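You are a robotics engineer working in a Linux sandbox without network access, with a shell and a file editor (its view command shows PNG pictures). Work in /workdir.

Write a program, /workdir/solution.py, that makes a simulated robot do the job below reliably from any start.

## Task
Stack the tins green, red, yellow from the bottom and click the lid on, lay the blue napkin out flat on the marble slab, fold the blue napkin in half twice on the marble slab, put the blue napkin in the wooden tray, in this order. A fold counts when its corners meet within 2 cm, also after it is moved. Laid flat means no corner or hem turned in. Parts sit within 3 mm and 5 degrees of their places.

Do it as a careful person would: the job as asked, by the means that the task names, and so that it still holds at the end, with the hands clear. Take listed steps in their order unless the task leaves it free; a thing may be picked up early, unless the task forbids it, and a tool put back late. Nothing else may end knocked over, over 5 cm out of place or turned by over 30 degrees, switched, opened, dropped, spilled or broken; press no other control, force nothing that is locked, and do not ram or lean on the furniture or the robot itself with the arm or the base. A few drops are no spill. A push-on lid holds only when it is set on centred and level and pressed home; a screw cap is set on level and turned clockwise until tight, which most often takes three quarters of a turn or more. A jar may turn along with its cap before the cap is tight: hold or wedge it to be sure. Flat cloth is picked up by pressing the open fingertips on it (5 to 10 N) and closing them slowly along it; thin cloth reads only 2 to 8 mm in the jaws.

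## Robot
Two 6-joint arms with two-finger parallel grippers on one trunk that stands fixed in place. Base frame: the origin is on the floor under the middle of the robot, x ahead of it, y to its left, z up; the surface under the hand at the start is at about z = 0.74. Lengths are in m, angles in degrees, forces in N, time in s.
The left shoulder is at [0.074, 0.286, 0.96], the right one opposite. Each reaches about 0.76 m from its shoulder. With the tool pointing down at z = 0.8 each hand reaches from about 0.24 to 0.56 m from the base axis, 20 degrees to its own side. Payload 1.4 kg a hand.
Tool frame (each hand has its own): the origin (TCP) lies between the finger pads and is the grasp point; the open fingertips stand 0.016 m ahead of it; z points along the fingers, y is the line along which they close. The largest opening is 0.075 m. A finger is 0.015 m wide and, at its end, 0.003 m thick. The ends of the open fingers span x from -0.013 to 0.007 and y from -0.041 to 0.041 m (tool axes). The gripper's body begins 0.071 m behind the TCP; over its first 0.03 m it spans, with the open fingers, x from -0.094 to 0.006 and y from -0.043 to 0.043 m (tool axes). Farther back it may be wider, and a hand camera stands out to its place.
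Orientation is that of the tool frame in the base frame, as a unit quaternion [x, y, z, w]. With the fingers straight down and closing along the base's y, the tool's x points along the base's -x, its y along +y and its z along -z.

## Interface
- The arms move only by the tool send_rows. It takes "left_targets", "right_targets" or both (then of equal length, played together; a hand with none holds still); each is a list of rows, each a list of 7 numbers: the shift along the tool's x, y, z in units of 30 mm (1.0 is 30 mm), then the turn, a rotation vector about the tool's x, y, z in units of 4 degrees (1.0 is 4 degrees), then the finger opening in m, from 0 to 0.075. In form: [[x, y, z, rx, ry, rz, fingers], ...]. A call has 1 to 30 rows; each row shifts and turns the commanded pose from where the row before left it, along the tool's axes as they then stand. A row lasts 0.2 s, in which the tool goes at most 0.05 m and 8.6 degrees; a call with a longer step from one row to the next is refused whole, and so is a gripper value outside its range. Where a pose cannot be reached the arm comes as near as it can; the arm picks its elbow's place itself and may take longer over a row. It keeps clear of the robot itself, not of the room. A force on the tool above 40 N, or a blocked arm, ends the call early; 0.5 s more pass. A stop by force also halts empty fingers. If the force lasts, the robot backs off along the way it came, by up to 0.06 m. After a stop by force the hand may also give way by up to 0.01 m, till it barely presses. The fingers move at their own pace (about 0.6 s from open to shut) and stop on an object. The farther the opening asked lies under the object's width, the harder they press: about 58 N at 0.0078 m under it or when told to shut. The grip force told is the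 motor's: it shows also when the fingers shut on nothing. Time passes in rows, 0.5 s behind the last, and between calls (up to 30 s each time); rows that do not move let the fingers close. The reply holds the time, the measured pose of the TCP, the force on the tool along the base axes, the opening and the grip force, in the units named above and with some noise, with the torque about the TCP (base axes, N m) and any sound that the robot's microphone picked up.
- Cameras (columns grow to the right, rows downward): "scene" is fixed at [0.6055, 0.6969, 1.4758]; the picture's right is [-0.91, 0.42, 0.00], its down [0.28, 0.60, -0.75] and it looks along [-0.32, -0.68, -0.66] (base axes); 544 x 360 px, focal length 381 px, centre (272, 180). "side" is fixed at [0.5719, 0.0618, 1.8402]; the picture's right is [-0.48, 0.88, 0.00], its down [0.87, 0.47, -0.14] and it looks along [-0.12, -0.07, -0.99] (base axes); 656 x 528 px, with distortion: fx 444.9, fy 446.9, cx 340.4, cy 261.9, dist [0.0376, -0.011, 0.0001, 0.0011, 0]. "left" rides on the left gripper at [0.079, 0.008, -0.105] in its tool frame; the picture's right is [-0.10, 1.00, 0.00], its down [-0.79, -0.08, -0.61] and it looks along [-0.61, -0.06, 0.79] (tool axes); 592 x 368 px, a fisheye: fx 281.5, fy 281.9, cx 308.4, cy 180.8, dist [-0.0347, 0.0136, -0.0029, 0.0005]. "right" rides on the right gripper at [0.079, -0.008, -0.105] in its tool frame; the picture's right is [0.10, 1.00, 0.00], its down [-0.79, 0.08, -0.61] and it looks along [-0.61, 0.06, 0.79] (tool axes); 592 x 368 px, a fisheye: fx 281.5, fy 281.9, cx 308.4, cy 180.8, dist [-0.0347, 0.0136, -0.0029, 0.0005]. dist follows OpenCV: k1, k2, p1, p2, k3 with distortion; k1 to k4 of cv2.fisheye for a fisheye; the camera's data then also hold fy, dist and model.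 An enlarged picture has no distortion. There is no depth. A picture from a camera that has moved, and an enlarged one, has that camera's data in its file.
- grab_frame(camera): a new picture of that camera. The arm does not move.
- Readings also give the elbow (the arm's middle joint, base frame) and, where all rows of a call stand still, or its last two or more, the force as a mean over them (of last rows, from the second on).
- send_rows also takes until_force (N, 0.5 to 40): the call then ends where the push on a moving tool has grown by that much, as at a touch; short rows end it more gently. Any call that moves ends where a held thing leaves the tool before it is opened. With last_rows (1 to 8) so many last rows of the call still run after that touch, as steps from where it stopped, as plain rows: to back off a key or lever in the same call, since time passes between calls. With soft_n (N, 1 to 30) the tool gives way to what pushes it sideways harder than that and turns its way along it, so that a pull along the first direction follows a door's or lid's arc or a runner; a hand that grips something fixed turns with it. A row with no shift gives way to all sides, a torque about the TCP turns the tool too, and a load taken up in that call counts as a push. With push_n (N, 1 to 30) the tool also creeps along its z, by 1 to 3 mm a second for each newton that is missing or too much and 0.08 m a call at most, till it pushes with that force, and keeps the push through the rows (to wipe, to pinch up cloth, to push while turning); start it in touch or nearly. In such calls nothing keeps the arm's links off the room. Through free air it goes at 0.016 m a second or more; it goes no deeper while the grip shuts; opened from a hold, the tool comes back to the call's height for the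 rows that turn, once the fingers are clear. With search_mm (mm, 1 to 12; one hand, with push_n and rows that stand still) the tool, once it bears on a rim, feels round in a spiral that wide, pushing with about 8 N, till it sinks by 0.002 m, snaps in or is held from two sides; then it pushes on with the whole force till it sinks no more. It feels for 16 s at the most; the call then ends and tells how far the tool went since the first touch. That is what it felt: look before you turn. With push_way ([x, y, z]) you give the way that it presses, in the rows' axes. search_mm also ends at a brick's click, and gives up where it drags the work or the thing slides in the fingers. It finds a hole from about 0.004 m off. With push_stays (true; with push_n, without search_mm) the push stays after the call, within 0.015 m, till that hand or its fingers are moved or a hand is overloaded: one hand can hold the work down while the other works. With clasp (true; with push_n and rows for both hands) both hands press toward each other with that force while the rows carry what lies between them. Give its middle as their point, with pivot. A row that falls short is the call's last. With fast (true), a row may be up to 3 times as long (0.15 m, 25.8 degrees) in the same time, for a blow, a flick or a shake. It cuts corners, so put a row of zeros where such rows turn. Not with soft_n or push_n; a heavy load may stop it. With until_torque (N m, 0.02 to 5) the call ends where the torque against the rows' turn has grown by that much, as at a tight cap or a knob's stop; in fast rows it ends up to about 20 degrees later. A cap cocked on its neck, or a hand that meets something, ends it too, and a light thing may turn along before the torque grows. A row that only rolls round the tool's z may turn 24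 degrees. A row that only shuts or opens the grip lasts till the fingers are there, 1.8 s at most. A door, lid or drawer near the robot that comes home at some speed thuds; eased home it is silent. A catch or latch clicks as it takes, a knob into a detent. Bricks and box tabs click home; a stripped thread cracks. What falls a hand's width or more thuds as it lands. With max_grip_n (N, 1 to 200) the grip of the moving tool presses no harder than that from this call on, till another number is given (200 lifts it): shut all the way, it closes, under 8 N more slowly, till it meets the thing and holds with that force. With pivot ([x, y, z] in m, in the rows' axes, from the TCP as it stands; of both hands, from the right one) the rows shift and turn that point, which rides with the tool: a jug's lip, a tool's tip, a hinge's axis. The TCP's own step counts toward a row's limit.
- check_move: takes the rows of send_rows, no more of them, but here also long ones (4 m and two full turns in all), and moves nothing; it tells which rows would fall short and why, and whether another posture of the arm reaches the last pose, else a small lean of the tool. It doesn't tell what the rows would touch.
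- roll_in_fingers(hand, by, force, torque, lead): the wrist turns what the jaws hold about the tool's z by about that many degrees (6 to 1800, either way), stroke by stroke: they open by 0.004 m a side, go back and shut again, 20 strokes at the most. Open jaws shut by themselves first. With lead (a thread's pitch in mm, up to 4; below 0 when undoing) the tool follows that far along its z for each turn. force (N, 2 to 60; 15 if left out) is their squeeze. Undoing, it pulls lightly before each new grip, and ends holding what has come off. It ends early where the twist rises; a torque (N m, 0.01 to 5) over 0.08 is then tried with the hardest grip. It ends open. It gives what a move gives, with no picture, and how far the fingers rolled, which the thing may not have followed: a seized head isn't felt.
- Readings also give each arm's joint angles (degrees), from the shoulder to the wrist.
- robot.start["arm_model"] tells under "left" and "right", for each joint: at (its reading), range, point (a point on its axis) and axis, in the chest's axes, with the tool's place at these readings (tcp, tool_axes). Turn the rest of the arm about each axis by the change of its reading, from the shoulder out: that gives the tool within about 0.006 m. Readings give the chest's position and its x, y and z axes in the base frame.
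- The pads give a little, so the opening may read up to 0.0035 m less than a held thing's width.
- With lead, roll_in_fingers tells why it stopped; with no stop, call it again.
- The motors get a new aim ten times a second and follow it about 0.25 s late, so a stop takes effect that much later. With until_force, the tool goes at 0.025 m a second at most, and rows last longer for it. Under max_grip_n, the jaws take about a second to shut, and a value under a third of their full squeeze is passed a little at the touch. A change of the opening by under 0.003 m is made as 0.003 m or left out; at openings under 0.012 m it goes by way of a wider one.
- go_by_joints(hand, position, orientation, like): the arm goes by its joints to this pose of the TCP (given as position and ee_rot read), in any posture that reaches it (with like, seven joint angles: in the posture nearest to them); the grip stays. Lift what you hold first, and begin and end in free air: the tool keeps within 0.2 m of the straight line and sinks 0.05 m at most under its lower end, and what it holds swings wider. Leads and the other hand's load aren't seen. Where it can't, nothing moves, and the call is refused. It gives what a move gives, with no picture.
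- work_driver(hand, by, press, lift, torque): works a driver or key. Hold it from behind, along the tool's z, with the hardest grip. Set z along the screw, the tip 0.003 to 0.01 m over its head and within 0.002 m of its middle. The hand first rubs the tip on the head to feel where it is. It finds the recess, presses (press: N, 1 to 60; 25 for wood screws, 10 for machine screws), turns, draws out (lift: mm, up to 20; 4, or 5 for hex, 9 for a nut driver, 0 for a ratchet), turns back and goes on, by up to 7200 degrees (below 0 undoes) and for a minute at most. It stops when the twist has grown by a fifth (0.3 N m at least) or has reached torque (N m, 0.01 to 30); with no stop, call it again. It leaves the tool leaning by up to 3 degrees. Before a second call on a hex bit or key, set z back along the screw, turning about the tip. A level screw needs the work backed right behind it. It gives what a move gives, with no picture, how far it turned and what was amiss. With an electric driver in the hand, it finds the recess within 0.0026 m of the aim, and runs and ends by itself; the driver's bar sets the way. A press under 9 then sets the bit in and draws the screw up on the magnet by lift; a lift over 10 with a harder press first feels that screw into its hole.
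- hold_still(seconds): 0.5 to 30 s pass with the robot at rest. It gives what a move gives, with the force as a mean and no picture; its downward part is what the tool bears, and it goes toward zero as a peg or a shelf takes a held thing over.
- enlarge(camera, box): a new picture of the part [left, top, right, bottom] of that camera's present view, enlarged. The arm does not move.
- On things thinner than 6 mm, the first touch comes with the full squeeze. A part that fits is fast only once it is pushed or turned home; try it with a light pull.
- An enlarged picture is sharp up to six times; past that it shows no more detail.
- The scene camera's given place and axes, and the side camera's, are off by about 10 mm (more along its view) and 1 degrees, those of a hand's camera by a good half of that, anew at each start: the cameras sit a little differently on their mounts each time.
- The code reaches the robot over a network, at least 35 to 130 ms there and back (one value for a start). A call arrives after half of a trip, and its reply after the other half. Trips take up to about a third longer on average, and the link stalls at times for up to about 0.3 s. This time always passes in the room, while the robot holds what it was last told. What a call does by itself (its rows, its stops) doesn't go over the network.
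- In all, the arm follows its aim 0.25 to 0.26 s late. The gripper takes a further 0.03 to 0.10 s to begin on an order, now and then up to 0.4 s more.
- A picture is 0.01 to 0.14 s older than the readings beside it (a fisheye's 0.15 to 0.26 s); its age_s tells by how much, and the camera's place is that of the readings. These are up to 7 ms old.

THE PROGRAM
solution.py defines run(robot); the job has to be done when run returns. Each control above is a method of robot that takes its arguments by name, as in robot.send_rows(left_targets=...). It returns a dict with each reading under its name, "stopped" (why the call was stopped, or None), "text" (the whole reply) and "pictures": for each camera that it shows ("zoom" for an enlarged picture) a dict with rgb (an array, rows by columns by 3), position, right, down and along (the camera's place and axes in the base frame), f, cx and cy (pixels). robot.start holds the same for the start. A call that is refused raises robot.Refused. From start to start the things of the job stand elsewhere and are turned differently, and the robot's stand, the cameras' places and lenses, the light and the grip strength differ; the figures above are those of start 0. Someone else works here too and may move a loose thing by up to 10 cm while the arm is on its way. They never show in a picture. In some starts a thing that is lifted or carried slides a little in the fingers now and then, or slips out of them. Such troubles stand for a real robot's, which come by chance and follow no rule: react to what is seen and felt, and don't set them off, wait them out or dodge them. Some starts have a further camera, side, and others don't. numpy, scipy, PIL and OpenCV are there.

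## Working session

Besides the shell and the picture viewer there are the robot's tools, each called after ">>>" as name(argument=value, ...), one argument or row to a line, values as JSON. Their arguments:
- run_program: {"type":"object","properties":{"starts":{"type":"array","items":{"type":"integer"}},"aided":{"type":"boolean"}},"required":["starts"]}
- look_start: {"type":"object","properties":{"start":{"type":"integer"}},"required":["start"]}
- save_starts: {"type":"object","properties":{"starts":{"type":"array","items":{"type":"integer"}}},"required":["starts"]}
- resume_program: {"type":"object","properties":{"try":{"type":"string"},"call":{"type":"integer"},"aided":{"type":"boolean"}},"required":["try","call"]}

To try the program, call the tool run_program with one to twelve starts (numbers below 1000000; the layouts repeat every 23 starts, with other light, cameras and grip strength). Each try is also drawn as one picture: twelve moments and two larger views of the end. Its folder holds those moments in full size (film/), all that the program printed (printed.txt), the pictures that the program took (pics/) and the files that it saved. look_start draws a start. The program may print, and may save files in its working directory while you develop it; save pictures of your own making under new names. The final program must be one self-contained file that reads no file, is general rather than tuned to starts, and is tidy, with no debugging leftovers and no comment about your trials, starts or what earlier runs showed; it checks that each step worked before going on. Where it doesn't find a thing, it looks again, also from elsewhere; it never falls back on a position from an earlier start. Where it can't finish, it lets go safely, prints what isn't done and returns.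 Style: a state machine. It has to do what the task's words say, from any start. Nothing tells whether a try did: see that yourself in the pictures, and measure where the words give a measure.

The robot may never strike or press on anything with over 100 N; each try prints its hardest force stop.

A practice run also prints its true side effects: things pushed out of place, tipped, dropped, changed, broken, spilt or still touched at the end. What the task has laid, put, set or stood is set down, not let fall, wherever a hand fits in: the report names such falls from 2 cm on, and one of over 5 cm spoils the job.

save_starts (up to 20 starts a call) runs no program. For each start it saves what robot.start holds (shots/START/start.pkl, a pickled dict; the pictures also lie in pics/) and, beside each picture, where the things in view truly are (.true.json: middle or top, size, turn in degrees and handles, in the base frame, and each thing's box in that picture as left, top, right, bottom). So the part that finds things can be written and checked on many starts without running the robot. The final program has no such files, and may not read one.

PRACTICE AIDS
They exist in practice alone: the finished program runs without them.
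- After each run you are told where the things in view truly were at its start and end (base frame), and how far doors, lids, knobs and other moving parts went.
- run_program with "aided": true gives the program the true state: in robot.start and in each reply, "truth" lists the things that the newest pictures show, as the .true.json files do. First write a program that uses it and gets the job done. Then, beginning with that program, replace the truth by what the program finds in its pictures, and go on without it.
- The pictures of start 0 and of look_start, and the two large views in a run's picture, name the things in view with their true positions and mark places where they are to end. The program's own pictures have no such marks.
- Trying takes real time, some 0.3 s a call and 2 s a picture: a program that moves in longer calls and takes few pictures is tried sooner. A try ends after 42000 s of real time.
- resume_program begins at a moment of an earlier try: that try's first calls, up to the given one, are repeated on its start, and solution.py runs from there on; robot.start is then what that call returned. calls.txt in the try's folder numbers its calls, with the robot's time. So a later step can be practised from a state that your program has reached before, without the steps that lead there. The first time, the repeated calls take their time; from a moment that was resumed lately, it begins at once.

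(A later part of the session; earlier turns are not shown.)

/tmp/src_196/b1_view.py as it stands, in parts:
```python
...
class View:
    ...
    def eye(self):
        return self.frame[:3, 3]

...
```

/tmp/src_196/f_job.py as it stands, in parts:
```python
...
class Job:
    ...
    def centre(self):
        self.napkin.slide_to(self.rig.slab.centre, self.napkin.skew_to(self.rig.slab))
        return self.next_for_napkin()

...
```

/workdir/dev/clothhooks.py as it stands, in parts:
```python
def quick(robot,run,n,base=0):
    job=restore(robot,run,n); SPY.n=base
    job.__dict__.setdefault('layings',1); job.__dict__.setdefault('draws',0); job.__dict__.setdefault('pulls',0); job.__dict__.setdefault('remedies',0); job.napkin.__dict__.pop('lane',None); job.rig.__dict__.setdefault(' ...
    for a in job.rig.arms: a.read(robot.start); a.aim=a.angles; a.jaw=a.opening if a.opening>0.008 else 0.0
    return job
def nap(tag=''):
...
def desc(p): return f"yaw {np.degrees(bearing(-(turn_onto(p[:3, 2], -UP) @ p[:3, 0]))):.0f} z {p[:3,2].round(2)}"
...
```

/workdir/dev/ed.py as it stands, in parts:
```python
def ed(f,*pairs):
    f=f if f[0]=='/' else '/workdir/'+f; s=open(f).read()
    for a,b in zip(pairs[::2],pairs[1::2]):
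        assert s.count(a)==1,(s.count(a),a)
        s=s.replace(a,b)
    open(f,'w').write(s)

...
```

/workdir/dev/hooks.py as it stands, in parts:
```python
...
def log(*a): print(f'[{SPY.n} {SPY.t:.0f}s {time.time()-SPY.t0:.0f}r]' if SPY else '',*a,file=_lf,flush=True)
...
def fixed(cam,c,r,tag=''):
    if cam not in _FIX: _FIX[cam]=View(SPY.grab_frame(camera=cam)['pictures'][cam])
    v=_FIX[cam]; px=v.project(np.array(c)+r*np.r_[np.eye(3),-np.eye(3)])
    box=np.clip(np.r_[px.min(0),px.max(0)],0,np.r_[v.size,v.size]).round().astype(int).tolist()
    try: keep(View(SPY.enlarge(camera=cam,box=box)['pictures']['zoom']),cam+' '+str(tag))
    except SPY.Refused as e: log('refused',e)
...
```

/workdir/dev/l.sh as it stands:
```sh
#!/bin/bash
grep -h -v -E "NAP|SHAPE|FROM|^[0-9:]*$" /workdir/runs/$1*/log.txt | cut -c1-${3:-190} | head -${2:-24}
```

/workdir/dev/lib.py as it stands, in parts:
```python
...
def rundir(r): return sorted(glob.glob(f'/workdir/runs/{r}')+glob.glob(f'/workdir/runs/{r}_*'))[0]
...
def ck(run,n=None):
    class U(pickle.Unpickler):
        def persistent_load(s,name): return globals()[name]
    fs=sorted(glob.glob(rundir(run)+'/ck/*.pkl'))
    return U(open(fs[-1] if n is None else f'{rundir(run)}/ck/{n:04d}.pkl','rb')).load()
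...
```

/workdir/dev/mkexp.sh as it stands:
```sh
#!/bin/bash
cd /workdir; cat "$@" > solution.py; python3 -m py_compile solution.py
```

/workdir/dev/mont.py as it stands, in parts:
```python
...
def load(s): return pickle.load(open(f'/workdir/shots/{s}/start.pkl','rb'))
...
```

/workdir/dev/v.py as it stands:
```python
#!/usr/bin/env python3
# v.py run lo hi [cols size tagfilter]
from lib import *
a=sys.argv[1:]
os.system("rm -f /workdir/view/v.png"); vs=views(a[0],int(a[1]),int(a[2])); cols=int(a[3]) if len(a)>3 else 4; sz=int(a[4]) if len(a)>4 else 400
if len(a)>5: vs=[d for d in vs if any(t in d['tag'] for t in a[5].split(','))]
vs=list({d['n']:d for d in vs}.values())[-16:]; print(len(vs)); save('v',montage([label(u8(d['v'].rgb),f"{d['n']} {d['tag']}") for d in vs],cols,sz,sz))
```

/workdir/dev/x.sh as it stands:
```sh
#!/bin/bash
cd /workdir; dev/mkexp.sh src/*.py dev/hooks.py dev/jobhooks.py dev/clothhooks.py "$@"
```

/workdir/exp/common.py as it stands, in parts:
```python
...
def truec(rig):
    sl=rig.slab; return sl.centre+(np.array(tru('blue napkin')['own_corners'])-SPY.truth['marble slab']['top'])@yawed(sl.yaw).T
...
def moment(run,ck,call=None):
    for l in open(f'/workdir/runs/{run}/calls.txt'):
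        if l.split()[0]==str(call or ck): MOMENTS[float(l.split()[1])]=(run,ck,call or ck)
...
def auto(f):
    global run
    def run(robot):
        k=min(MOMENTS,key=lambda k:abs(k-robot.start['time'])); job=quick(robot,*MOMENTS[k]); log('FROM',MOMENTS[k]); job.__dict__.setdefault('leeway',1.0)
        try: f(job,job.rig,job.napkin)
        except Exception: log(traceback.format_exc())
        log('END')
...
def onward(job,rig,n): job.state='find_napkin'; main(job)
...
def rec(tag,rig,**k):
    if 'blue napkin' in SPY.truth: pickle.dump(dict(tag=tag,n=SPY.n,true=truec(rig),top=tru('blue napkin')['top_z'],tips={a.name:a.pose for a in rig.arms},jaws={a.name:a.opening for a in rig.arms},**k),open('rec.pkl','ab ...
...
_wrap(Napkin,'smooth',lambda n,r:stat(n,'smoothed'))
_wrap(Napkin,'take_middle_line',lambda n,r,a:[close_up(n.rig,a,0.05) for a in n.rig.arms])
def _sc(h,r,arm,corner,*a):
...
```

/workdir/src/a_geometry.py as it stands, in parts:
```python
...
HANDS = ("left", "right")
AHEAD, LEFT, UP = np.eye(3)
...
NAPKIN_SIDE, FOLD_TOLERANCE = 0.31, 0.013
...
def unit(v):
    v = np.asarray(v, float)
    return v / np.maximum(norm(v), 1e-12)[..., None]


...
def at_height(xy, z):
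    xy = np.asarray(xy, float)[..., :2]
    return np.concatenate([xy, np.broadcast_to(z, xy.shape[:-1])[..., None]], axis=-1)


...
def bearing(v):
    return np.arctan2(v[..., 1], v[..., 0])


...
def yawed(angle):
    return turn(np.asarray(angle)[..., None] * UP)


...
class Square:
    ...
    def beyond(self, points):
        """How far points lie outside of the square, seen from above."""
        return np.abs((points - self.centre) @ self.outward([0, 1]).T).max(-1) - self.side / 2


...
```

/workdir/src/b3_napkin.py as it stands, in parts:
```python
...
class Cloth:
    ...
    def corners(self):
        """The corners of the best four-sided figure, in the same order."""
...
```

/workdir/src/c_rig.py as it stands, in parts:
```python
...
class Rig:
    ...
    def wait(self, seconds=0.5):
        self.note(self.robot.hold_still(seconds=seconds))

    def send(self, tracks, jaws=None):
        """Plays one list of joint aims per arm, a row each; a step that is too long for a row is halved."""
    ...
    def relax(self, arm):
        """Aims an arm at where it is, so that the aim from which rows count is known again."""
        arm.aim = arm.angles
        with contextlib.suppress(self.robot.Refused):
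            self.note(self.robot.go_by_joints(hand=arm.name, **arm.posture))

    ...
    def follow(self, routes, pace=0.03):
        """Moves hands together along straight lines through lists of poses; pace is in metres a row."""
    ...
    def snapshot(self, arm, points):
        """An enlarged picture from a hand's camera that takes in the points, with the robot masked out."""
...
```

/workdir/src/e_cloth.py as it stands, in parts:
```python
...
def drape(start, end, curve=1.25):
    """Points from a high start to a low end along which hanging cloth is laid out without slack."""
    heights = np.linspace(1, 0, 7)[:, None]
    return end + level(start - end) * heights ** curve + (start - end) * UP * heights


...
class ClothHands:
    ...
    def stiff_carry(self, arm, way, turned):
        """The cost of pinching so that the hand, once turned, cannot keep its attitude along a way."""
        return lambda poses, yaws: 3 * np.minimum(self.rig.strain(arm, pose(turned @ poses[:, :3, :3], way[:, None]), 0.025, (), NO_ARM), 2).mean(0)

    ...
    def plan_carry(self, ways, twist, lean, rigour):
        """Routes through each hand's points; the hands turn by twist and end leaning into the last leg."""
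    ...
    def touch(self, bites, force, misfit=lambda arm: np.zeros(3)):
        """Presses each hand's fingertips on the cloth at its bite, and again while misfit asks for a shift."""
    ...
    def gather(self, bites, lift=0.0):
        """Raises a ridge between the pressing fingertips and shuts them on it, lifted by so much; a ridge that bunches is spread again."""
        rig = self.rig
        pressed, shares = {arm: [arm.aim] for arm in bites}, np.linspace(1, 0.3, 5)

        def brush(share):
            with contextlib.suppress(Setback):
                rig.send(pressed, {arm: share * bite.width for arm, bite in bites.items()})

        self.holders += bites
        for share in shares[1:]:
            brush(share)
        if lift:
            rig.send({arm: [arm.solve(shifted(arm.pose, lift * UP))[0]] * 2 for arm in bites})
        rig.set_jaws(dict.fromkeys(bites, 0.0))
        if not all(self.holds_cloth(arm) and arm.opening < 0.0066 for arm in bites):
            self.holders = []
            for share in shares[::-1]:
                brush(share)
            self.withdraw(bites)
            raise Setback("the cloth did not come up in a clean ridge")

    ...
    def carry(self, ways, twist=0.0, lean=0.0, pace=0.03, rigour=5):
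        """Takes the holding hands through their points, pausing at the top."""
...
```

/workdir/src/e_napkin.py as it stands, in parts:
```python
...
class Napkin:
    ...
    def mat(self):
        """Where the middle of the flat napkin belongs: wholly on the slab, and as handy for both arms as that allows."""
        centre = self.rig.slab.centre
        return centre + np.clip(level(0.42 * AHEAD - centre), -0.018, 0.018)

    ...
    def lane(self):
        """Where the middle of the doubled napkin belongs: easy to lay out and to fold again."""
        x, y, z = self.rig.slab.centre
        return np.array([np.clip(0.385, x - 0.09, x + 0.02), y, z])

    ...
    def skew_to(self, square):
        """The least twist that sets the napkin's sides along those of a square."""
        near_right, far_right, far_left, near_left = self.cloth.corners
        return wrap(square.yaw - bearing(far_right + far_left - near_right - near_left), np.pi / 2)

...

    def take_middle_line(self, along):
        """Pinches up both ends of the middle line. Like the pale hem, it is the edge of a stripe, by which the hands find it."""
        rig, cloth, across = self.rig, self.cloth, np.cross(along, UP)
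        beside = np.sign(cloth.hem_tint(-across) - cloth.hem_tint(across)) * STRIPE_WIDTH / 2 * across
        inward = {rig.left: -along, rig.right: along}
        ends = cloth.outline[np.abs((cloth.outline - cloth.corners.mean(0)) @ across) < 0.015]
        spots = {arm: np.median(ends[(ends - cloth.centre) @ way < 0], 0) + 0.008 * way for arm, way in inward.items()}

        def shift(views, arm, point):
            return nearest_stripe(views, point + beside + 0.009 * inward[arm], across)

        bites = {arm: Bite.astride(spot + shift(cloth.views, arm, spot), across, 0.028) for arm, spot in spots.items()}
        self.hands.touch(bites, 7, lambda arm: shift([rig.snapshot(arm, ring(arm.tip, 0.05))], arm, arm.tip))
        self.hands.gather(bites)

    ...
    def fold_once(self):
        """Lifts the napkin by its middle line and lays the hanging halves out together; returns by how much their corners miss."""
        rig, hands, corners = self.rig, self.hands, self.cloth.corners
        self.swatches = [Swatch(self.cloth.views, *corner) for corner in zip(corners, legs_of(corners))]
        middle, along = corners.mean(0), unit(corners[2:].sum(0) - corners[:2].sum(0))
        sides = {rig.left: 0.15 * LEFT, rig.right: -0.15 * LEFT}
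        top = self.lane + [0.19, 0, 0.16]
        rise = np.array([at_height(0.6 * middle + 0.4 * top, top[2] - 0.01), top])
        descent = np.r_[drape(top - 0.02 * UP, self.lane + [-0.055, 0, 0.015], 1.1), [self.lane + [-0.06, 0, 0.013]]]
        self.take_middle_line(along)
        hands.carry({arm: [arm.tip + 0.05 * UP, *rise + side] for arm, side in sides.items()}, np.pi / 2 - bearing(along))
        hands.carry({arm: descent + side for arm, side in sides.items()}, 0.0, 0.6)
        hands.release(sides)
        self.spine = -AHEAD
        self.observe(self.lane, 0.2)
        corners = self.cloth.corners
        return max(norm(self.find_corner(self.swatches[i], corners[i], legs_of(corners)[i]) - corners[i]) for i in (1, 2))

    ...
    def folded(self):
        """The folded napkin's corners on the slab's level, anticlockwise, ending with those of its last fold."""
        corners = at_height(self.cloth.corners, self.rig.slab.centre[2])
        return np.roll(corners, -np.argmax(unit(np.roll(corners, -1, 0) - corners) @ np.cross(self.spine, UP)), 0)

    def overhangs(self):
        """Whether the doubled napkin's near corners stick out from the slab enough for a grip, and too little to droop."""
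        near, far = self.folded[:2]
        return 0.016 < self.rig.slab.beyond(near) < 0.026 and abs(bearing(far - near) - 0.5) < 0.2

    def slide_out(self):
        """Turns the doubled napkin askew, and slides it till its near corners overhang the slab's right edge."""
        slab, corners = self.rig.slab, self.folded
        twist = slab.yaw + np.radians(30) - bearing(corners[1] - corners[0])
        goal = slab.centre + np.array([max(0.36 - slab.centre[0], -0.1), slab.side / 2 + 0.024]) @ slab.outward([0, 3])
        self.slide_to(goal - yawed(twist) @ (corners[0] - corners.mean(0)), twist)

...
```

```bash
cd /workdir; dev/l.sh 214 40 250| grep -v "  seen"; cd dev; python3 v.py 214_start15 0 600 3 520
```

```text
[412 568s 18r] NOTE top hands [[0, 152, 135], [0, -152, 114]] x 157 corners [[-49, 169, 1], [-18, 164, 0], [1, -150, 1], [-66, -143, 1]] yaw 90 z [ 0.17  0.11 -0.98] yaw 101 z [ 0.49  0.46 -0.74]
[414 570s 26r] NOTE 1 hands [[1, 152, 116], [-1, -152, 94]] x 155 corners [[-52, 170, 1], [13, 159, 1], [3, -150, 1], [-68, -140, 1]] yaw 83 z [ 0.15  0.2  -0.97] yaw 98 z [ 0.47  0.45 -0.76]
[416 572s 31r] NOTE 3 hands [[1, 152, 92], [-1, -152, 70]] x 110 corners [[-4, 166, 1], [58, 157, 1], [48, -150, 1], [-29, -140, 1]] yaw 89 z [ 0.14  0.1  -0.99] yaw 102 z [ 0.46  0.4  -0.8 ]
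[418 573s 36r] NOTE 5 hands [[1, 153, 73], [-1, -153, 52]] x 65 corners [[40, 165, 1], [95, 158, 1], [102, -149, 1], [8, -139, 1]] yaw 90 z [ 0.19  0.1  -0.98] yaw 103 z [ 0.5   0.41 -0.77]
[420 574s 43r] NOTE 8 hands [[-1, 153, 45], [1, -153, 31]] x -1 corners [[75, 162, 1], [129, 156, 1], [128, -155, 1], [59, -140, 1]] yaw 91 z [ 0.31  0.2  -0.93] yaw 106 z [ 0.6   0.42 -0.68]
[422 577s 54r] NOTE 99 hands [[-2, 151, 6], [2, -151, 2]] x -87 corners [[93, 159, 1], [148, 154, 1], [146, -160, 1], [93, -152, 1]] yaw 113 z [ 0.26  0.65 -0.72] yaw 104 z [ 0.41  0.49 -0.77]
[422 577s 54r] END
6
```

View /workdir/view/v.png

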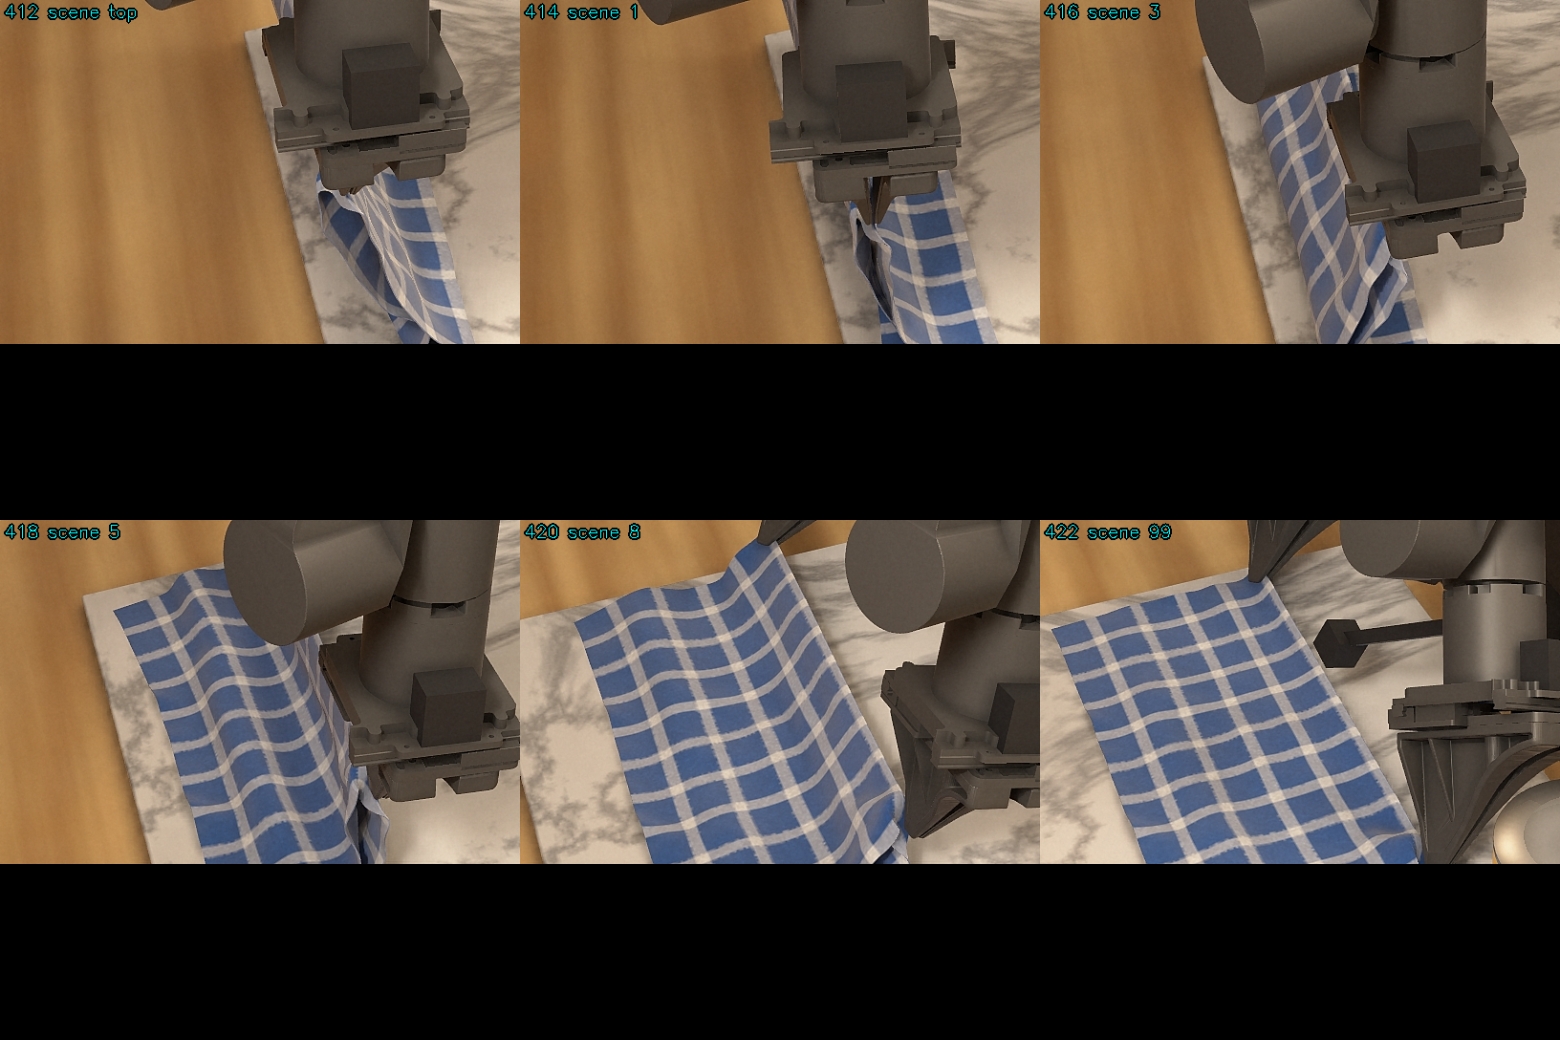

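```bash
cd /workdir/dev && cat > t_tmp.py <<'E'
from lib import *
mm=lambda x:(np.array(x)*1e3).round().astype(int).tolist()
for f in sorted(glob.glob('/workdir/runs/155_*/rec.pkl')):
    R=[]; fh=open(f,'rb')
    while True:
        try: R.append(pickle.load(fh))
        except EOFError: break
    print(f.split('/')[3],[mm([p[2,3]-0.75 for p in r['tips'].values()]) for r in R if r['tag']=='carried' and max(r['jaws'].values())<0.01])
E
python3 t_tmp.py; awk 'NR>=545 && NR<=565' ../runs/212_start53/calls.txt; grep -c . ../runs/213_start15/printed.txt; ls ../runs/213_start15/pics | head -5; sed -n 186,200p ../src/c_rig.py
```

```text
155_start46 [[165, 156], [16, 8], [162, 161], [13, 12]]
155_start48 [[160, 161], [13, 14], [161, 163], [13, 13], [161, 159], [11, 13], [158, 159], [12, 13]]
155_start50 [[157, 162], [11, 14], [160, 162], [13, 13], [159, 162], [12, 12]]
155_start53 [[160, 159], [9, 12], [161, 160], [11, 17]]
155_start55 [[161, 158], [11, 13], [160, 160], [14, 11], [160, 160], [15, 14]]
155_start56 [[157, 162], [11, 10], [161, 156], [9, 10], [162, 154], [9, 9], [166, 156], [9, 7]]
155_start57 [[161, 159], [12, 10], [160, 162], [15, 17], [163, 160], [12, 12]]
155_start59 [[159, 156], [10, 10], [158, 156], [8, 10]]
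155_start63 []
155_start64 [[159, 161], [15, 16], [161, 159], [12, 13]]
545 877.7 s send_rows
546 878.7 s hold_still
547 878.8 s enlarge
548 879.8 s hold_still
549 879.9 s enlarge
550 881.4 s send_rows
551 882.3 s send_rows
552 883.3 s send_rows
553 884.3 s send_rows
554 885.2 s send_rows
555 886.3 s hold_still
556 886.3 s enlarge
557 887.4 s hold_still
558 887.4 s enlarge
559 891.7 s send_rows
560 893.4 s send_rows
561 897.3 s send_rows
562 898.3 s send_rows
563 901.1 s send_rows
564 901.8 s go_by_joints
565 906.4 s send_rows
0
335_zoom.json
335_zoom.png
339_zoom.json
339_zoom.png
343_zoom.json
            arm.read(reply)
        self.sounds += " ".join(line for line in reply["text"].splitlines() if line.startswith("heard"))

    def wait(self, seconds=0.5):
        self.note(self.robot.hold_still(seconds=seconds))

    def send(self, tracks, jaws=None):
        """Plays one list of joint aims per arm, a row each; a step that is too long for a row is halved."""
        tracks = {arm: np.array([arm.aim, *track]) for arm, track in tracks.items()}
        rows = {arm: arm.rows(track, (jaws or {}).get(arm, arm.jaw)) for arm, track in tracks.items()}
        too_long = np.any([(norm(steps[:, :3]) > 1.63) | (norm(steps[:, 3:6]) > 2.1) for steps in rows.values()], axis=0)
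        if too_long.any():
            long = np.flatnonzero(too_long)
            return self.send({arm: np.insert(track[1:], long, (track[long] + track[long + 1]) / 2, 0) for arm, track in tracks.items()},
                             {arm: np.repeat(steps[:, 6], 1 + too_long) for arm, steps in rows.items()})
```

```bash
cd /workdir && cat > exp/k.py <<'E'
moment('213_start15',379,399)
def f(job,rig,n):
    def show(r): log('NOTE',[(mm(r[h+'_position']),r[h+'_opening'],r[h+'_finger_force'],r[h+'_wrist_force']) for h in HANDS],r['time'])
    show(rig.robot.start)
    for w in [*0.028*np.linspace(1,0.3,5)[1:],0]:
        r=rig.robot.send_rows(left_targets=[[0]*6+[w]],right_targets=[[0]*6+[w]]); show(r)
    log(r['text'])
    r=rig.robot.send_rows(left_targets=[[0,0,-1,0,0,0,0]]*2,right_targets=[[0,0,-1,0,0,0,0]]*2); show(r)
auto(f)
E
dev/x.sh exp/common.py exp/k.py; for r in 155_start62 155_start56; do awk '{d=$2-p; p=$2; if ($4=="send_rows" && d>5.2 && d<5.8) print FILENAME,$1,d}' runs/$r/calls.txt | head -5; done
```

```text
runs/155_start62/calls.txt 32 5.3
runs/155_start62/calls.txt 97 5.8
runs/155_start62/calls.txt 136 5.7
runs/155_start62/calls.txt 283 5.7
runs/155_start56/calls.txt 145 5.8
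runs/155_start56/calls.txt 190 5.7
runs/155_start56/calls.txt 370 5.7
runs/155_start56/calls.txt 407 5.6
runs/155_start56/calls.txt 442 5.6
```

>>> resume_program(
  try="213_start15",
  call=399,
  aided=true,
)

```text
start 15: the program ran to its end; ended at 566 s after 6 calls; force stops 0; side effects: lunch napkin is still touched; picture: runs/215_start15/film.png
truly, at the start (base frame, m): green tiffin tin middle [0.295, 0.54, 0.763], turned -90.0 degrees; red tiffin tin middle [0.307, 0.056, 0.763], turned -113.0 degrees; yellow tiffin tin middle [0.277, 0.66, 0.763], turned 119.0 degrees; tiffin lid middle [0.272, -0.083, 0.754], turned 131.0 degrees; blue napkin middle [0.556, 0.024, 0.76], its own corners [[0.559, 0.053, 0.741], [0.631, -0.002, 0.742], [0.59, 0.061, 0.778], [0.464, 0.024, 0.741]], 21% lying open; marble slab top [0.41, 0.29, 0.75], turned -90.0 degrees; lunch tray top [0.468, 0.6, 0.745], turned -89.0 degrees; wooden tray middle [0.468, 0.6, 0.751], turned -89.0 degrees
truly, at the end (base frame, m): green tiffin tin middle [0.295, 0.54, 0.763], turned -90.0 degrees; red tiffin tin middle [0.295, 0.541, 0.803], turned -43.0 degrees; yellow tiffin tin middle [0.295, 0.542, 0.843], turned 121.0 degrees; tiffin lid middle [0.295, 0.542, 0.874], turned -148.0 degrees; blue napkin middle [0.407, 0.249, 0.757], its own corners [[0.268, 0.406, 0.751], [0.537, 0.407, 0.751], [0.55, 0.097, 0.751], [0.275, 0.096, 0.748]], 86% lying open; marble slab top [0.41, 0.29, 0.75], turned -90.0 degrees; lunch tray top [0.468, 0.6, 0.745], turned -89.0 degrees; wooden tray middle [0.468, 0.6, 0.751], turned -89.0 degrees
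```

```bash
cd /workdir; dev/l.sh 215 50 250| grep -v "  seen"
```

```text
[399 545s 0r] NOTE [([414, 421, 768], 0.028, 0.0, [1.8, 1.5, 6.9]), ([422, 120, 770], 0.0276, 0.0, [-3.0, -2.0, 7.4])] 544.9
[400 546s 5r] NOTE [([414, 421, 768], 0.0231, 0.1, [-1.8, -0.1, 7.2]), ([422, 121, 770], 0.0234, 0.1, [-3.2, -4.4, 8.8])] 546.5
[401 552s 24r] NOTE [([414, 420, 768], 0.0185, 0.0, [-2.2, 0.2, 7.2]), ([423, 120, 770], 0.0185, 0.0, [-2.6, -2.6, 7.8])] 552.1
[402 558s 48r] NOTE [([415, 421, 768], 0.0136, 0.0, [0.2, 0.2, 7.8]), ([424, 120, 771], 0.0129, 0.0, [2.7, 0.8, 8.9])] 557.7
[403 559s 55r] NOTE [([415, 421, 768], 0.0077, 0.0, [-0.4, 0.5, 7.4]), ([424, 120, 771], 0.0088, 0.0, [2.3, 1.4, 8.1])] 559.2
[404 565s 91r] NOTE [([415, 421, 768], 0.0014, 32.1, [-1.8, -0.1, 8.2]), ([424, 120, 770], 0.0018, 25.1, [-2.2, -2.4, 7.8])] 564.8
[404 565s 91r] time: 564.8
left_position: [0.415, 0.4208, 0.7682]
left_ee_rot: [0.721, -0.693, 0.012, -0.002]
left_wrist_force: [-1.8, -0.1, 8.2]
left_mean force: [-1.02, -0.36, 7.64]
left_wrist_torque: [-0.01, 0.02, -0.04]
left_opening: 0.0014
left_finger_force: 32.1
left_joint angles: [-25.5, 39.6, 0.0, 102.2, 37.5, 88.7, 66.7]
left_elbow: [0.2298, 0.381, 1.163]
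right_position: [0.4241, 0.1202, 0.7705]
right_ee_rot: [0.698, -0.68, -0.167, -0.153]
right_wrist_force: [-2.2, -2.4, 7.8]
right_mean force: [-2.04, -1.87, 7.75]
right_wrist_torque: [0.01, -0.04, 0.01]
right_opening: 0.0018
right_finger_force: 25.1
right_joint angles: [46.4, 67.1, 0.0, 48.9, 45.4, 71.2, -41.9]
right_elbow: [0.2409, -0.109, 1.063]
left joints allow a turn about the tool's z of: [190.0, -50.0]
right joints allow a turn about the tool's z of: [160.0, -70.0]
chest position: [-0.0002, -0.0001, 0.9599]
chest axes: [[1.0, 0.0, 0.0002], [0.0, 1.0, 0.0001], [-0.0002, -0.0001, 1.0]]
[405 566s 97r] NOTE [([399, 408, 808], 0.0014, 31.4, [-2.2, -4.2, -2.2]), ([411, 91, 788], 0.0018, 24.0, [7.8, 11.2, -0.7])] 565.7
[405 566s 97r] END
```

```bash
cd /workdir && cat > exp/k.py <<'E'
moment('213_start15',379,409)
def st(rig,tag):
    m=(rig.left.tip+rig.right.tip)/2; fixed('scene',at_height(m,0.8)+[0.0,0.08,0],0.15,tag); rig.snapshot(rig.right,at_height(rig.right.tip,0.8)+0.09*np.r_[np.eye(3),-np.eye(3)]); c=truec(rig); log('NOTE',tag,'hands',[mm(a.tip-at_height(m,rig.slab.centre[2])) for a in rig.arms],'x',mm(m[0]-rig.slab.centre[0]),'corners',mm(c-at_height(m,rig.slab.centre[2])),desc(rig.left.pose),desc(rig.right.pose))
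def f(job,rig,n):
    for a in rig.arms: rig.relax(a)
    self=n; hands=n.hands; hands.holders=list(rig.arms); corners=n.cloth.corners
    middle, along = corners.mean(0), unit(corners[2:].sum(0) - corners[:2].sum(0))
    sides = {rig.left: 0.15 * LEFT, rig.right: -0.15 * LEFT}
    top = self.lane + [0.19, 0, 0.16]
    rise = np.array([at_height(0.6 * middle + 0.4 * top, top[2] - 0.01), top])
    descent = np.r_[drape(top - 0.02 * UP, self.lane + [-0.055, 0, 0.015], 1.1), [self.lane + [-0.06, 0, 0.013]]]
    hands.carry({arm: [arm.tip + 0.05 * UP, *rise + side] for arm, side in sides.items()}, np.pi / 2 - bearing(along)); st(rig,'top')
    R=hands.plan_carry({arm: descent + side for arm, side in sides.items()}, 0.0, 0.6,5)
    for a,b in((0,1),(1,3),(3,5),(5,8),(8,99)):
        rig.follow({arm:r[a:b] for arm,r in R.items()}); st(rig,b)
auto(f)
E
dev/x.sh exp/common.py exp/k.py
```

```text
(no output)
```

>>> resume_program(
  try="213_start15",
  call=409,
  aided=true,
)

```text
start 15: the program ran to its end; ended at 585 s after 27 calls; force stops 0; side effects: lunch napkin is still touched; picture: runs/216_start15/film.png
truly, at the start (base frame, m): green tiffin tin middle [0.295, 0.54, 0.763], turned -90.0 degrees; red tiffin tin middle [0.307, 0.056, 0.763], turned -113.0 degrees; yellow tiffin tin middle [0.277, 0.66, 0.763], turned 119.0 degrees; tiffin lid middle [0.272, -0.083, 0.754], turned 131.0 degrees; blue napkin middle [0.556, 0.024, 0.76], its own corners [[0.559, 0.053, 0.741], [0.631, -0.002, 0.742], [0.59, 0.061, 0.778], [0.464, 0.024, 0.741]], 21% lying open; marble slab top [0.41, 0.29, 0.75], turned -90.0 degrees; lunch tray top [0.468, 0.6, 0.745], turned -89.0 degrees; wooden tray middle [0.468, 0.6, 0.751], turned -89.0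 degrees
truly, at the end (base frame, m): green tiffin tin middle [0.295, 0.54, 0.763], turned -90.0 degrees; red tiffin tin middle [0.295, 0.541, 0.803], turned -43.0 degrees; yellow tiffin tin middle [0.295, 0.542, 0.843], turned 121.0 degrees; tiffin lid middle [0.295, 0.542, 0.874], turned -148.0 degrees; blue napkin middle [0.394, 0.288, 0.753], its own corners [[0.47, 0.447, 0.751], [0.472, 0.444, 0.751], [0.466, 0.128, 0.751], [0.46, 0.132, 0.751]], 49% lying open; marble slab top [0.41, 0.29, 0.75], turned -90.0 degrees; lunch tray top [0.468, 0.6, 0.745], turned -89.0 degrees; wooden tray middle [0.468, 0.6, 0.751], turned -89.0 degrees
```

```bash
cd /workdir; dev/l.sh 216 40 250| grep -v "  seen"; cd dev; python3 v.py 216_start15 0 600 4 400
```

```text
[416 571s 32r] NOTE top hands [[0, 150, 161], [0, -150, 163]] x 163 corners [[-5, 159, 13], [-3, 152, 18], [26, -157, 16], [18, -143, 16]] yaw 91 z [ 0.22  0.11 -0.97] yaw 101 z [ 0.53  0.53 -0.66]
[420 574s 44r] NOTE 1 hands [[-1, 150, 134], [0, -150, 140]] x 163 corners [[-11, 156, 1], [3, 150, 1], [29, -156, -3], [16, -148, 1]] yaw 91 z [ 0.21  0.1  -0.97] yaw 101 z [ 0.53  0.53 -0.66]
[424 576s 51r] NOTE 3 hands [[0, 150, 113], [-1, -151, 114]] x 119 corners [[21, 156, 1], [38, 149, 1], [76, -155, -9], [59, -149, 1]] yaw 91 z [ 0.24  0.11 -0.97] yaw 102 z [ 0.54  0.53 -0.65]
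[428 578s 60r] NOTE 5 hands [[0, 150, 94], [-1, -151, 91]] x 76 corners [[43, 153, 1], [95, 147, 1], [82, -158, 1], [69, -155, 1]] yaw 91 z [ 0.3   0.11 -0.95] yaw 103 z [ 0.58  0.53 -0.62]
[432 581s 70r] NOTE 8 hands [[-1, 150, 64], [1, -150, 65]] x 11 corners [[88, 156, 1], [116, 150, 1], [115, -157, 1], [103, -154, 2]] yaw 91 z [ 0.22  0.22 -0.95] yaw 105 z [ 0.66  0.53 -0.53]
[436 585s 87r] NOTE 99 hands [[-1, 149, 12], [1, -149, 14]] x -86 corners [[146, 158, 1], [148, 155, 1], [143, -161, 1], [137, -157, 1]] yaw 124 z [ 0.28  0.58 -0.77] yaw 99 z [ 0.47  0.54 -0.7 ]
[436 585s 87r] END
12
```

View /workdir/view/v.png

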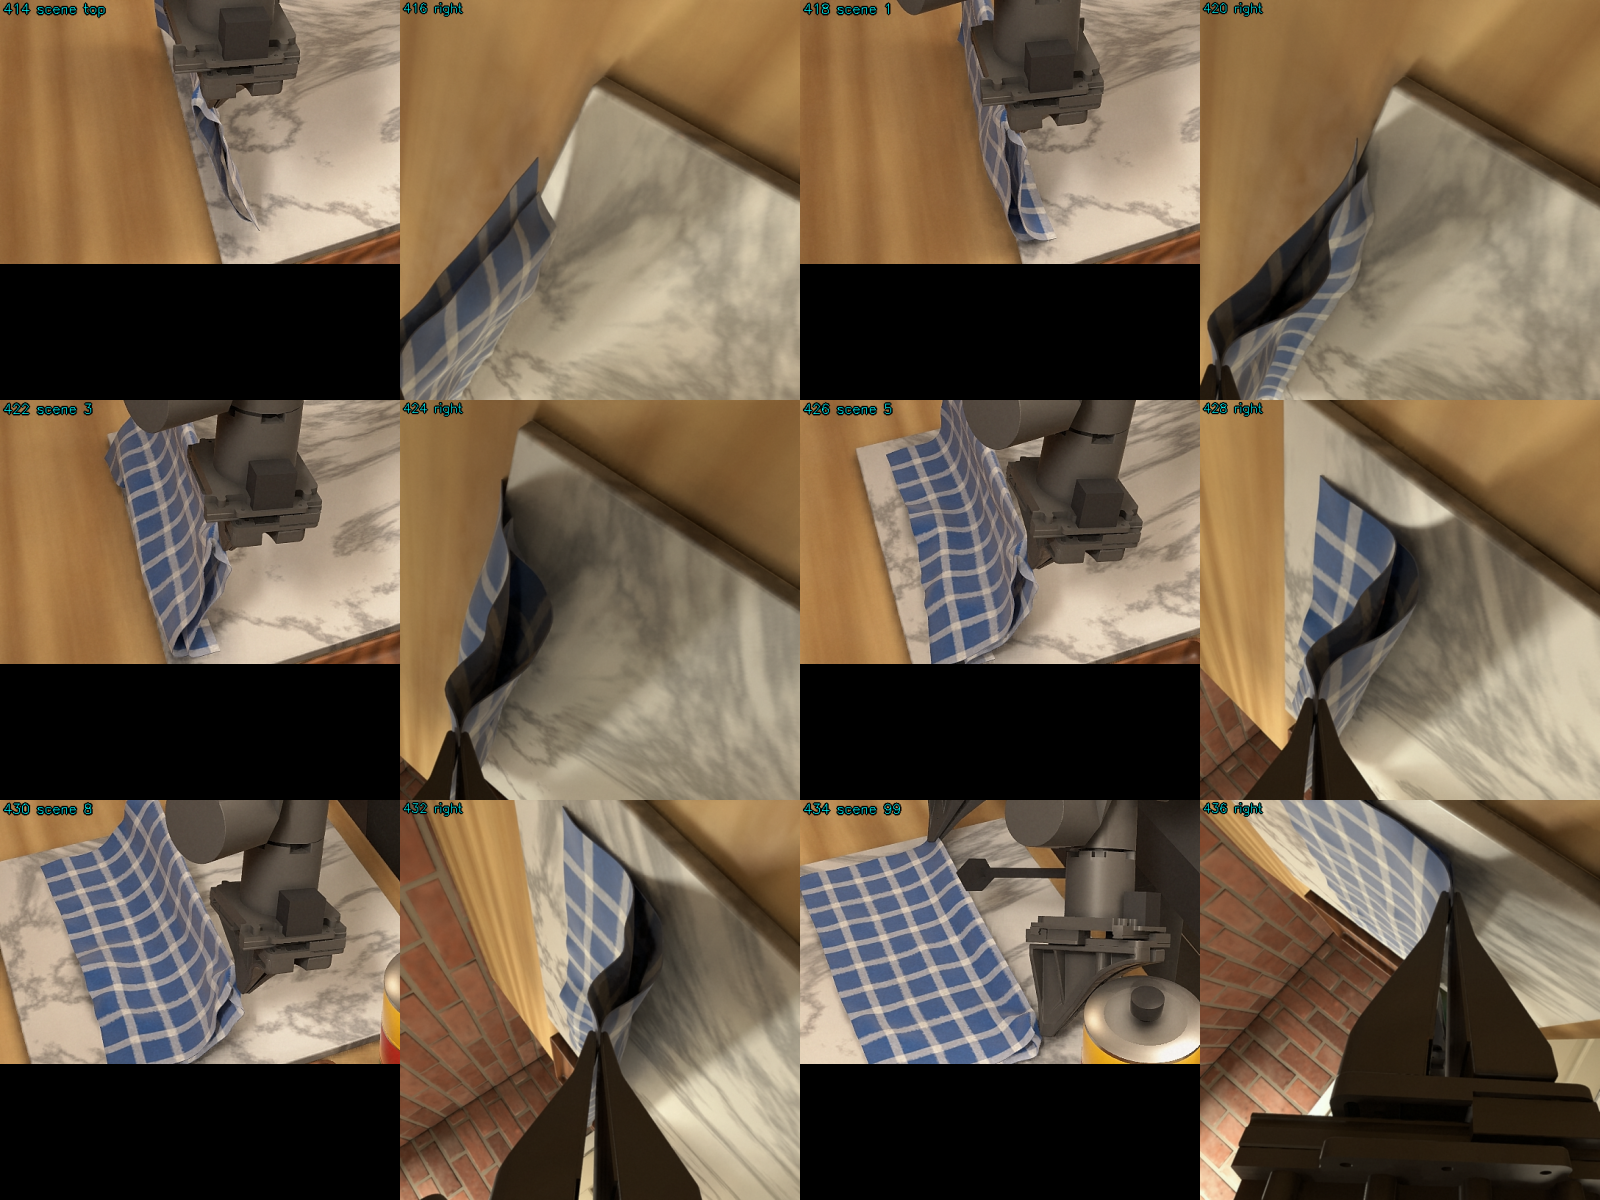

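```bash
cd /workdir/dev && cat > t_tmp.py <<'E'
from lib import *
mm=lambda x:(np.array(x)*1e3).round().astype(int).tolist()
for r in sys.argv[1:]:
  for f in sorted(glob.glob(rundir(r)+'/ck/*.pkl')):
    k=int(f[-8:-4]); job,T=ck(r,k); n=job.napkin; sl=job.rig.slab
    if n.cloth is None: continue
    tc=sl.centre+(np.array(T['blue napkin']['own_corners'])-T['marble slab']['top'])@yawed(sl.yaw).T
    if job.folds==1:
        near,far=n.folded[:2]; print(k,job.state,'near',mm(near-sl.centre),mm(sl.beyond(near)),round(bearing(far-near),2),mm(sorted(tc-near,key=norm)[:2]))
    elif job.state.startswith(('slide','fold_once')): print(k,job.state,mm(n.cloth.centre-n.mat),round(n.skew_to(sl),2),mm(sl.beyond(n.cloth.outline).max()))
E
python3 t_tmp.py 213 191 190 189 188
```

```text
303 slide_to_board [-14, 18, 0] -0.07 -17
345 slide_to_mat [-1, -56, 0] 0.04 50
362 slide_to_mat [5, -10, 0] -0.05 7
379 fold_once [1, -4, 0] -0.03 -1
428 slide_out near [57, -165, 0] -19 1.55 [[-1, 4, 1], [-56, 11, 1]]
443 slide_out near [-19, -224, 0] 39 0.73 [[2, -3, -9], [-30, 39, 1]]
457 slide_out near [-43, -213, 0] 28 0.59 [[1, -2, -9], [-23, 44, 1]]
470 slide_out near [-42, -212, 0] 27 0.59 [[1, -3, -9], [-23, 43, 1]]
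487 slide_out near [-44, -213, 0] 28 0.57 [[0, -2, -9], [-23, 44, 1]]
500 slide_out near [-46, -211, 0] 26 0.57 [[2, -4, -9], [-21, 43, 1]]Traceback (most recent call last):
  File "/workdir/dev/t_tmp.py", line 9, in <module>
    near,far=n.folded[:2]; print(k,job.state,'near',mm(near-sl.centre),mm(sl.beyond(near)),round(bearing(far-near),2),mm(sorted(tc-near,key=norm)[:2]))
             ^^^^^^^^
  File "/workdir/src/e_napkin.py", line 337, in folded
    return np.roll(corners, -np.argmax(unit(np.roll(corners, -1, 0) - corners) @ np.cross(self.spine, UP)), 0)
                                                                                          ^^^^^^^^^^
AttributeError: 'Napkin' object has no attribute 'spine'
```

```bash
cd /workdir && python3 - <<'E'
import sys,re; sys.path.insert(0,'dev')
from ed import *
ed('src/e_cloth.py','''        pressed, shares = {arm: [arm.aim] for arm in bites}, np.linspace(1, 0.3, 5)

        def brush(share):
            with contextlib.suppress(Setback):
                rig.send(pressed, {arm: share * bite.width for arm, bite in bites.items()})

        self.holders += bites
        for share in shares[1:]:
            brush(share)
''','''        pressed = {arm: [arm.aim] * 4 for arm in bites}

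        def brush(first, last):
            rig.send(pressed, {arm: np.linspace(first, last, 4) * bite.width for arm, bite in bites.items()})

        self.holders += bites
        try:
            brush(0.825, 0.3)
        except Setback:
            brush(0.3, 0.3)
''','''            for share in shares[::-1]:
                brush(share)
''','''            brush(0.3, 1)
''')
ed('src/e_napkin.py',"-0.018, 0.018)","-0.015, 0.015)",
"np.clip(0.385, x - 0.09, x + 0.02), y, z]","np.clip(0.385, x - 0.09, x + 0.02), y - 0.015, z]",
"    def take_middle_line(self, along):","    def take_middle_line(self, along, later):",
'''        self.hands.touch(bites, 7, lambda''','''        for arm, bite in bites.items():
            bite.later = later[arm]
        self.hands.touch(bites, 7, lambda''',
'''        top = self.lane + [0.19, 0, 0.16]
''','''        top, twist = self.lane + [0.19, 0, 0.16], np.pi / 2 - bearing(along)
''',
"drape(top - 0.02 * UP, self.lane + [-0.055, 0, 0.015], 1.1)","drape(top - [0.07, 0, 0.028], self.lane + [-0.055, 0, 0.015], 0.85)",
"        self.take_middle_line(along)\n","        self.take_middle_line(along, {arm: hands.stiff_carry(arm, descent[-1:] + side, yawed(twist)) for arm, side in sides.items()})\n",
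"for arm, side in sides.items()}, np.pi / 2 - bearing(along))","for arm, side in sides.items()}, twist)\n        rig.wait(1.0)",
"return 0.016 < self.rig.slab.beyond(near) < 0.026","return 0.015 < self.rig.slab.beyond(near) < 0.026",
"        goal = slab.centre + np.array([max(0.36 - slab.centre[0], -0.1), slab.side / 2 + 0.024])","        overhang = 0.023 if slab.beyond(corners[0]) < 0.02 else 0.018\n        goal = slab.centre + np.array([max(0.36 - slab.centre[0], -0.1), slab.side / 2 + overhang])")
ed('exp/common.py',"lambda n,r,a:[close_up","lambda n,r,*_:[close_up")
open('exp/k.py','w').write('''moment('212_start53',525)
STOP=('draw_out','lay_flat'); FOLD_TOLERANCE=0.025; MAXV=5
def f(job,rig,n): job.pulls=4; job.visits.clear(); onward(job,rig,n)
auto(f)
''')
ed('dev/clothhooks.py',"if a.opening>0.008 else 0.0\n","if a.opening>0.008 else 0.0; job.rig.relax(a)\n")
E
dev/x.sh exp/common.py exp/k.py
```

```text
(no output)
```

>>> resume_program(
  try="212_start53",
  call=525,
  aided=true,
)

```text
start 53: the program ran to its end; ended at 1135 s after 197 calls; force stops 0; side effects: none; picture: runs/217_start53/film.png
truly, at the start (base frame, m): green tiffin tin middle [0.336, 0.523, 0.763], turned 39.0 degrees; red tiffin tin middle [0.386, 0.044, 0.763], turned -122.0 degrees; yellow tiffin tin middle [0.346, 0.654, 0.763], turned -77.0 degrees; tiffin lid middle [0.442, -0.085, 0.754], turned 172.0 degrees; blue napkin middle [0.638, 0.003, 0.763], its own corners [[0.634, 0.024, 0.741], [0.712, -0.054, 0.741], [0.673, 0.046, 0.741], [0.528, 0.056, 0.742]], 17% lying open; marble slab top [0.46, 0.29, 0.75], turned -90.0 degrees; lunch tray top [0.53, 0.602, 0.745], turned -90.0 degrees; wooden tray middle [0.53, 0.602, 0.751], turned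 -90.0 degrees
truly, at the end (base frame, m): green tiffin tin middle [0.337, 0.524, 0.763], turned 39.0 degrees; red tiffin tin middle [0.337, 0.525, 0.803], turned -51.0 degrees; yellow tiffin tin middle [0.337, 0.525, 0.843], turned -74.0 degrees; tiffin lid middle [0.337, 0.525, 0.874], turned -116.0 degrees; blue napkin middle [0.526, 0.543, 0.756], its own corners [[0.432, 0.474, 0.756], [0.431, 0.482, 0.758], [0.424, 0.483, 0.773], [0.514, 0.648, 0.761]], 31% lying open; marble slab top [0.46, 0.29, 0.75], turned -90.0 degrees; lunch tray top [0.53, 0.602, 0.745], turned -90.0 degrees; wooden tray middle [0.53, 0.602, 0.751], turned -90.0 degrees
```

```bash
cd /workdir; dev/l.sh 217 100 210| grep -v "  seen"
```

```text
[531 858s 6r] STATE -> fold_once
[531 858s 6r] NOTE flat sides [305, 312, 312, 312] [307, 312, 317, 317] diag [434, 443] [439, 447] z [7, 1, 1, 1] top 10 open 0.97 share 1.04 at [-17, -27] 1
[531 858s 6r]   stripe left 3.5
[531 858s 6r]   stripe right -1.0
[544 878s 29r]   stripe left -9.5
[546 879s 33r]   stripe right -1.5
[552 884s 51r]   stripe left -0.5
[554 887s 62r]   shut [1.8, 1.8]
[554 887s 62r]   drawn [('left', 1.8, [-10, 3, 3], 'yaw -90 z [ 0.    0.39 -0.92]'), ('right', 1.8, [-2, 4, 3], 'yaw 90 z [ 0.    0.49 -0.87]')]
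[562 901s 119r]   release at [1.8, 1.8]
[578 923s 147r]   swatch top shift [5, -1] fit 0.88 true-found [[-4, 0, -3], [-7, 3, -3]]
[582 927s 150r]   swatch top shift [-2, 6] fit 0.91 true-found [[-6, 3, 0], [-5, -1, 0]]
[582 927s 150r]   RESULT fold_once 7
[582 927s 150r] NOTE result left [1, -4, 0] right [3, -3, 0] top 12 est 7 sides [155, 315, 166, 319]
[582 927s 150r] STATE -> slide_out
[584 927s 151r] SPREAD fold_once [4, 4] [[466, 424, 4], [467, 420, 4], [468, 109, 1], [465, 112, 1]] top 12
[602 952s 202r] STATE -> slide_out
[619 973s 239r] STATE -> fold_twice
[631 998s 281r]   shut [0.0]
[631 998s 281r]   release at [0.0]
[633 1002s 288r] SETBACK fold_twice Setback('the fingers did not catch both layers') ['fold_twice', 'fold_twice', 'scoop']
[633 1002s 288r] STATE -> find_napkin
[634 1002s 288r] SPREAD fold_twice [5, 9] [[626, 255, 3], [623, 251, 4], [367, 96, -9], [370, 104, -10]] top 11
[644 1016s 300r] STATE -> fold_twice
[655 1040s 342r]   shut [1.8]
[655 1040s 342r] NOTE in hand 23 [[-7, -1, 0], [-6, 15, 7]] 0.0018 [5, 16, 7]
[664 1053s 392r]   drawn [('left', 2.0, [21, -9, 2], 'yaw -106 z [ 0.06 -0.02 -1.  ]')]
[667 1059s 425r] NOTE lower [-2, -9, 0] [[0, 23, 3], [7, 25, 3]] [176.  86.]
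[669 1062s 439r]   release at [2.0, 1.8]
[681 1079s 460r]   swatch top shift [4, -12] fit 0.79 true-found [[4, 28, -3], [-2, 25, -3], [-9, 16, 11]]
[681 1079s 460r]   RESULT fold_twice 6
[685 1083s 464r] STATE -> line_up
[686 1083s 465r] SPREAD fold_twice [7, 23, 18] [[466, 182, 1], [460, 179, 1], [453, 170, 15], [327, 258, 38]] top 38
[699 1104s 529r]   RESULT line_up None
[699 1104s 529r] STATE -> put_away
[700 1104s 529r] SPREAD line_up [7, 24, 19] [[470, 262, 1], [466, 268, 1], [457, 275, 16], [524, 410, 34]] top 34
[709 1116s 567r]   drawn [('left', 2.2, [5, -18, 3], 'yaw 6 z [ 0.41 -0.12 -0.91]')]
[711 1124s 600r]   release at [2.0]
[717 1131s 613r]   RESULT put_away None
[721 1135s 617r]   swatch top shift [-14, 3] fit 0.87 true-found [[22, -12, 2], [21, -4, 4], [14, -3, 19]]
[721 1135s 617r] STATE -> fetch
[722 1135s 617r] SPREAD put_away [8, 21, 17] [[432, 474, 6], [431, 482, 8], [424, 483, 23], [514, 648, 11]] top 33
[722 1135s 617r] END
```

```bash
cd /workdir/dev; python3 t_tmp.py 217; python3 v.py 217_start53 615 722 4 400
```

```text
531 fold_once [-3, -11, 0] 0.02 1
582 slide_out near [11, -185, 0] 0 1.55 [[-4, 4, 1], [-7, 7, 1]]
602 slide_out near [-47, -235, 0] 50 0.86 [[-2, 0, -9], [-3, 6, -9]]
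619 fold_twice near [-94, -209, 0] 24 0.56 [[-2, 5, -9], [0, 6, -9]]
633 find_napkin near [-94, -209, 0] 24 0.56 [[0, 15, -9], [4, 23, -10]]
644 fold_twice near [-93, -207, 0] 23 0.56 [[0, 14, -9], [3, 22, -10]]
16
```

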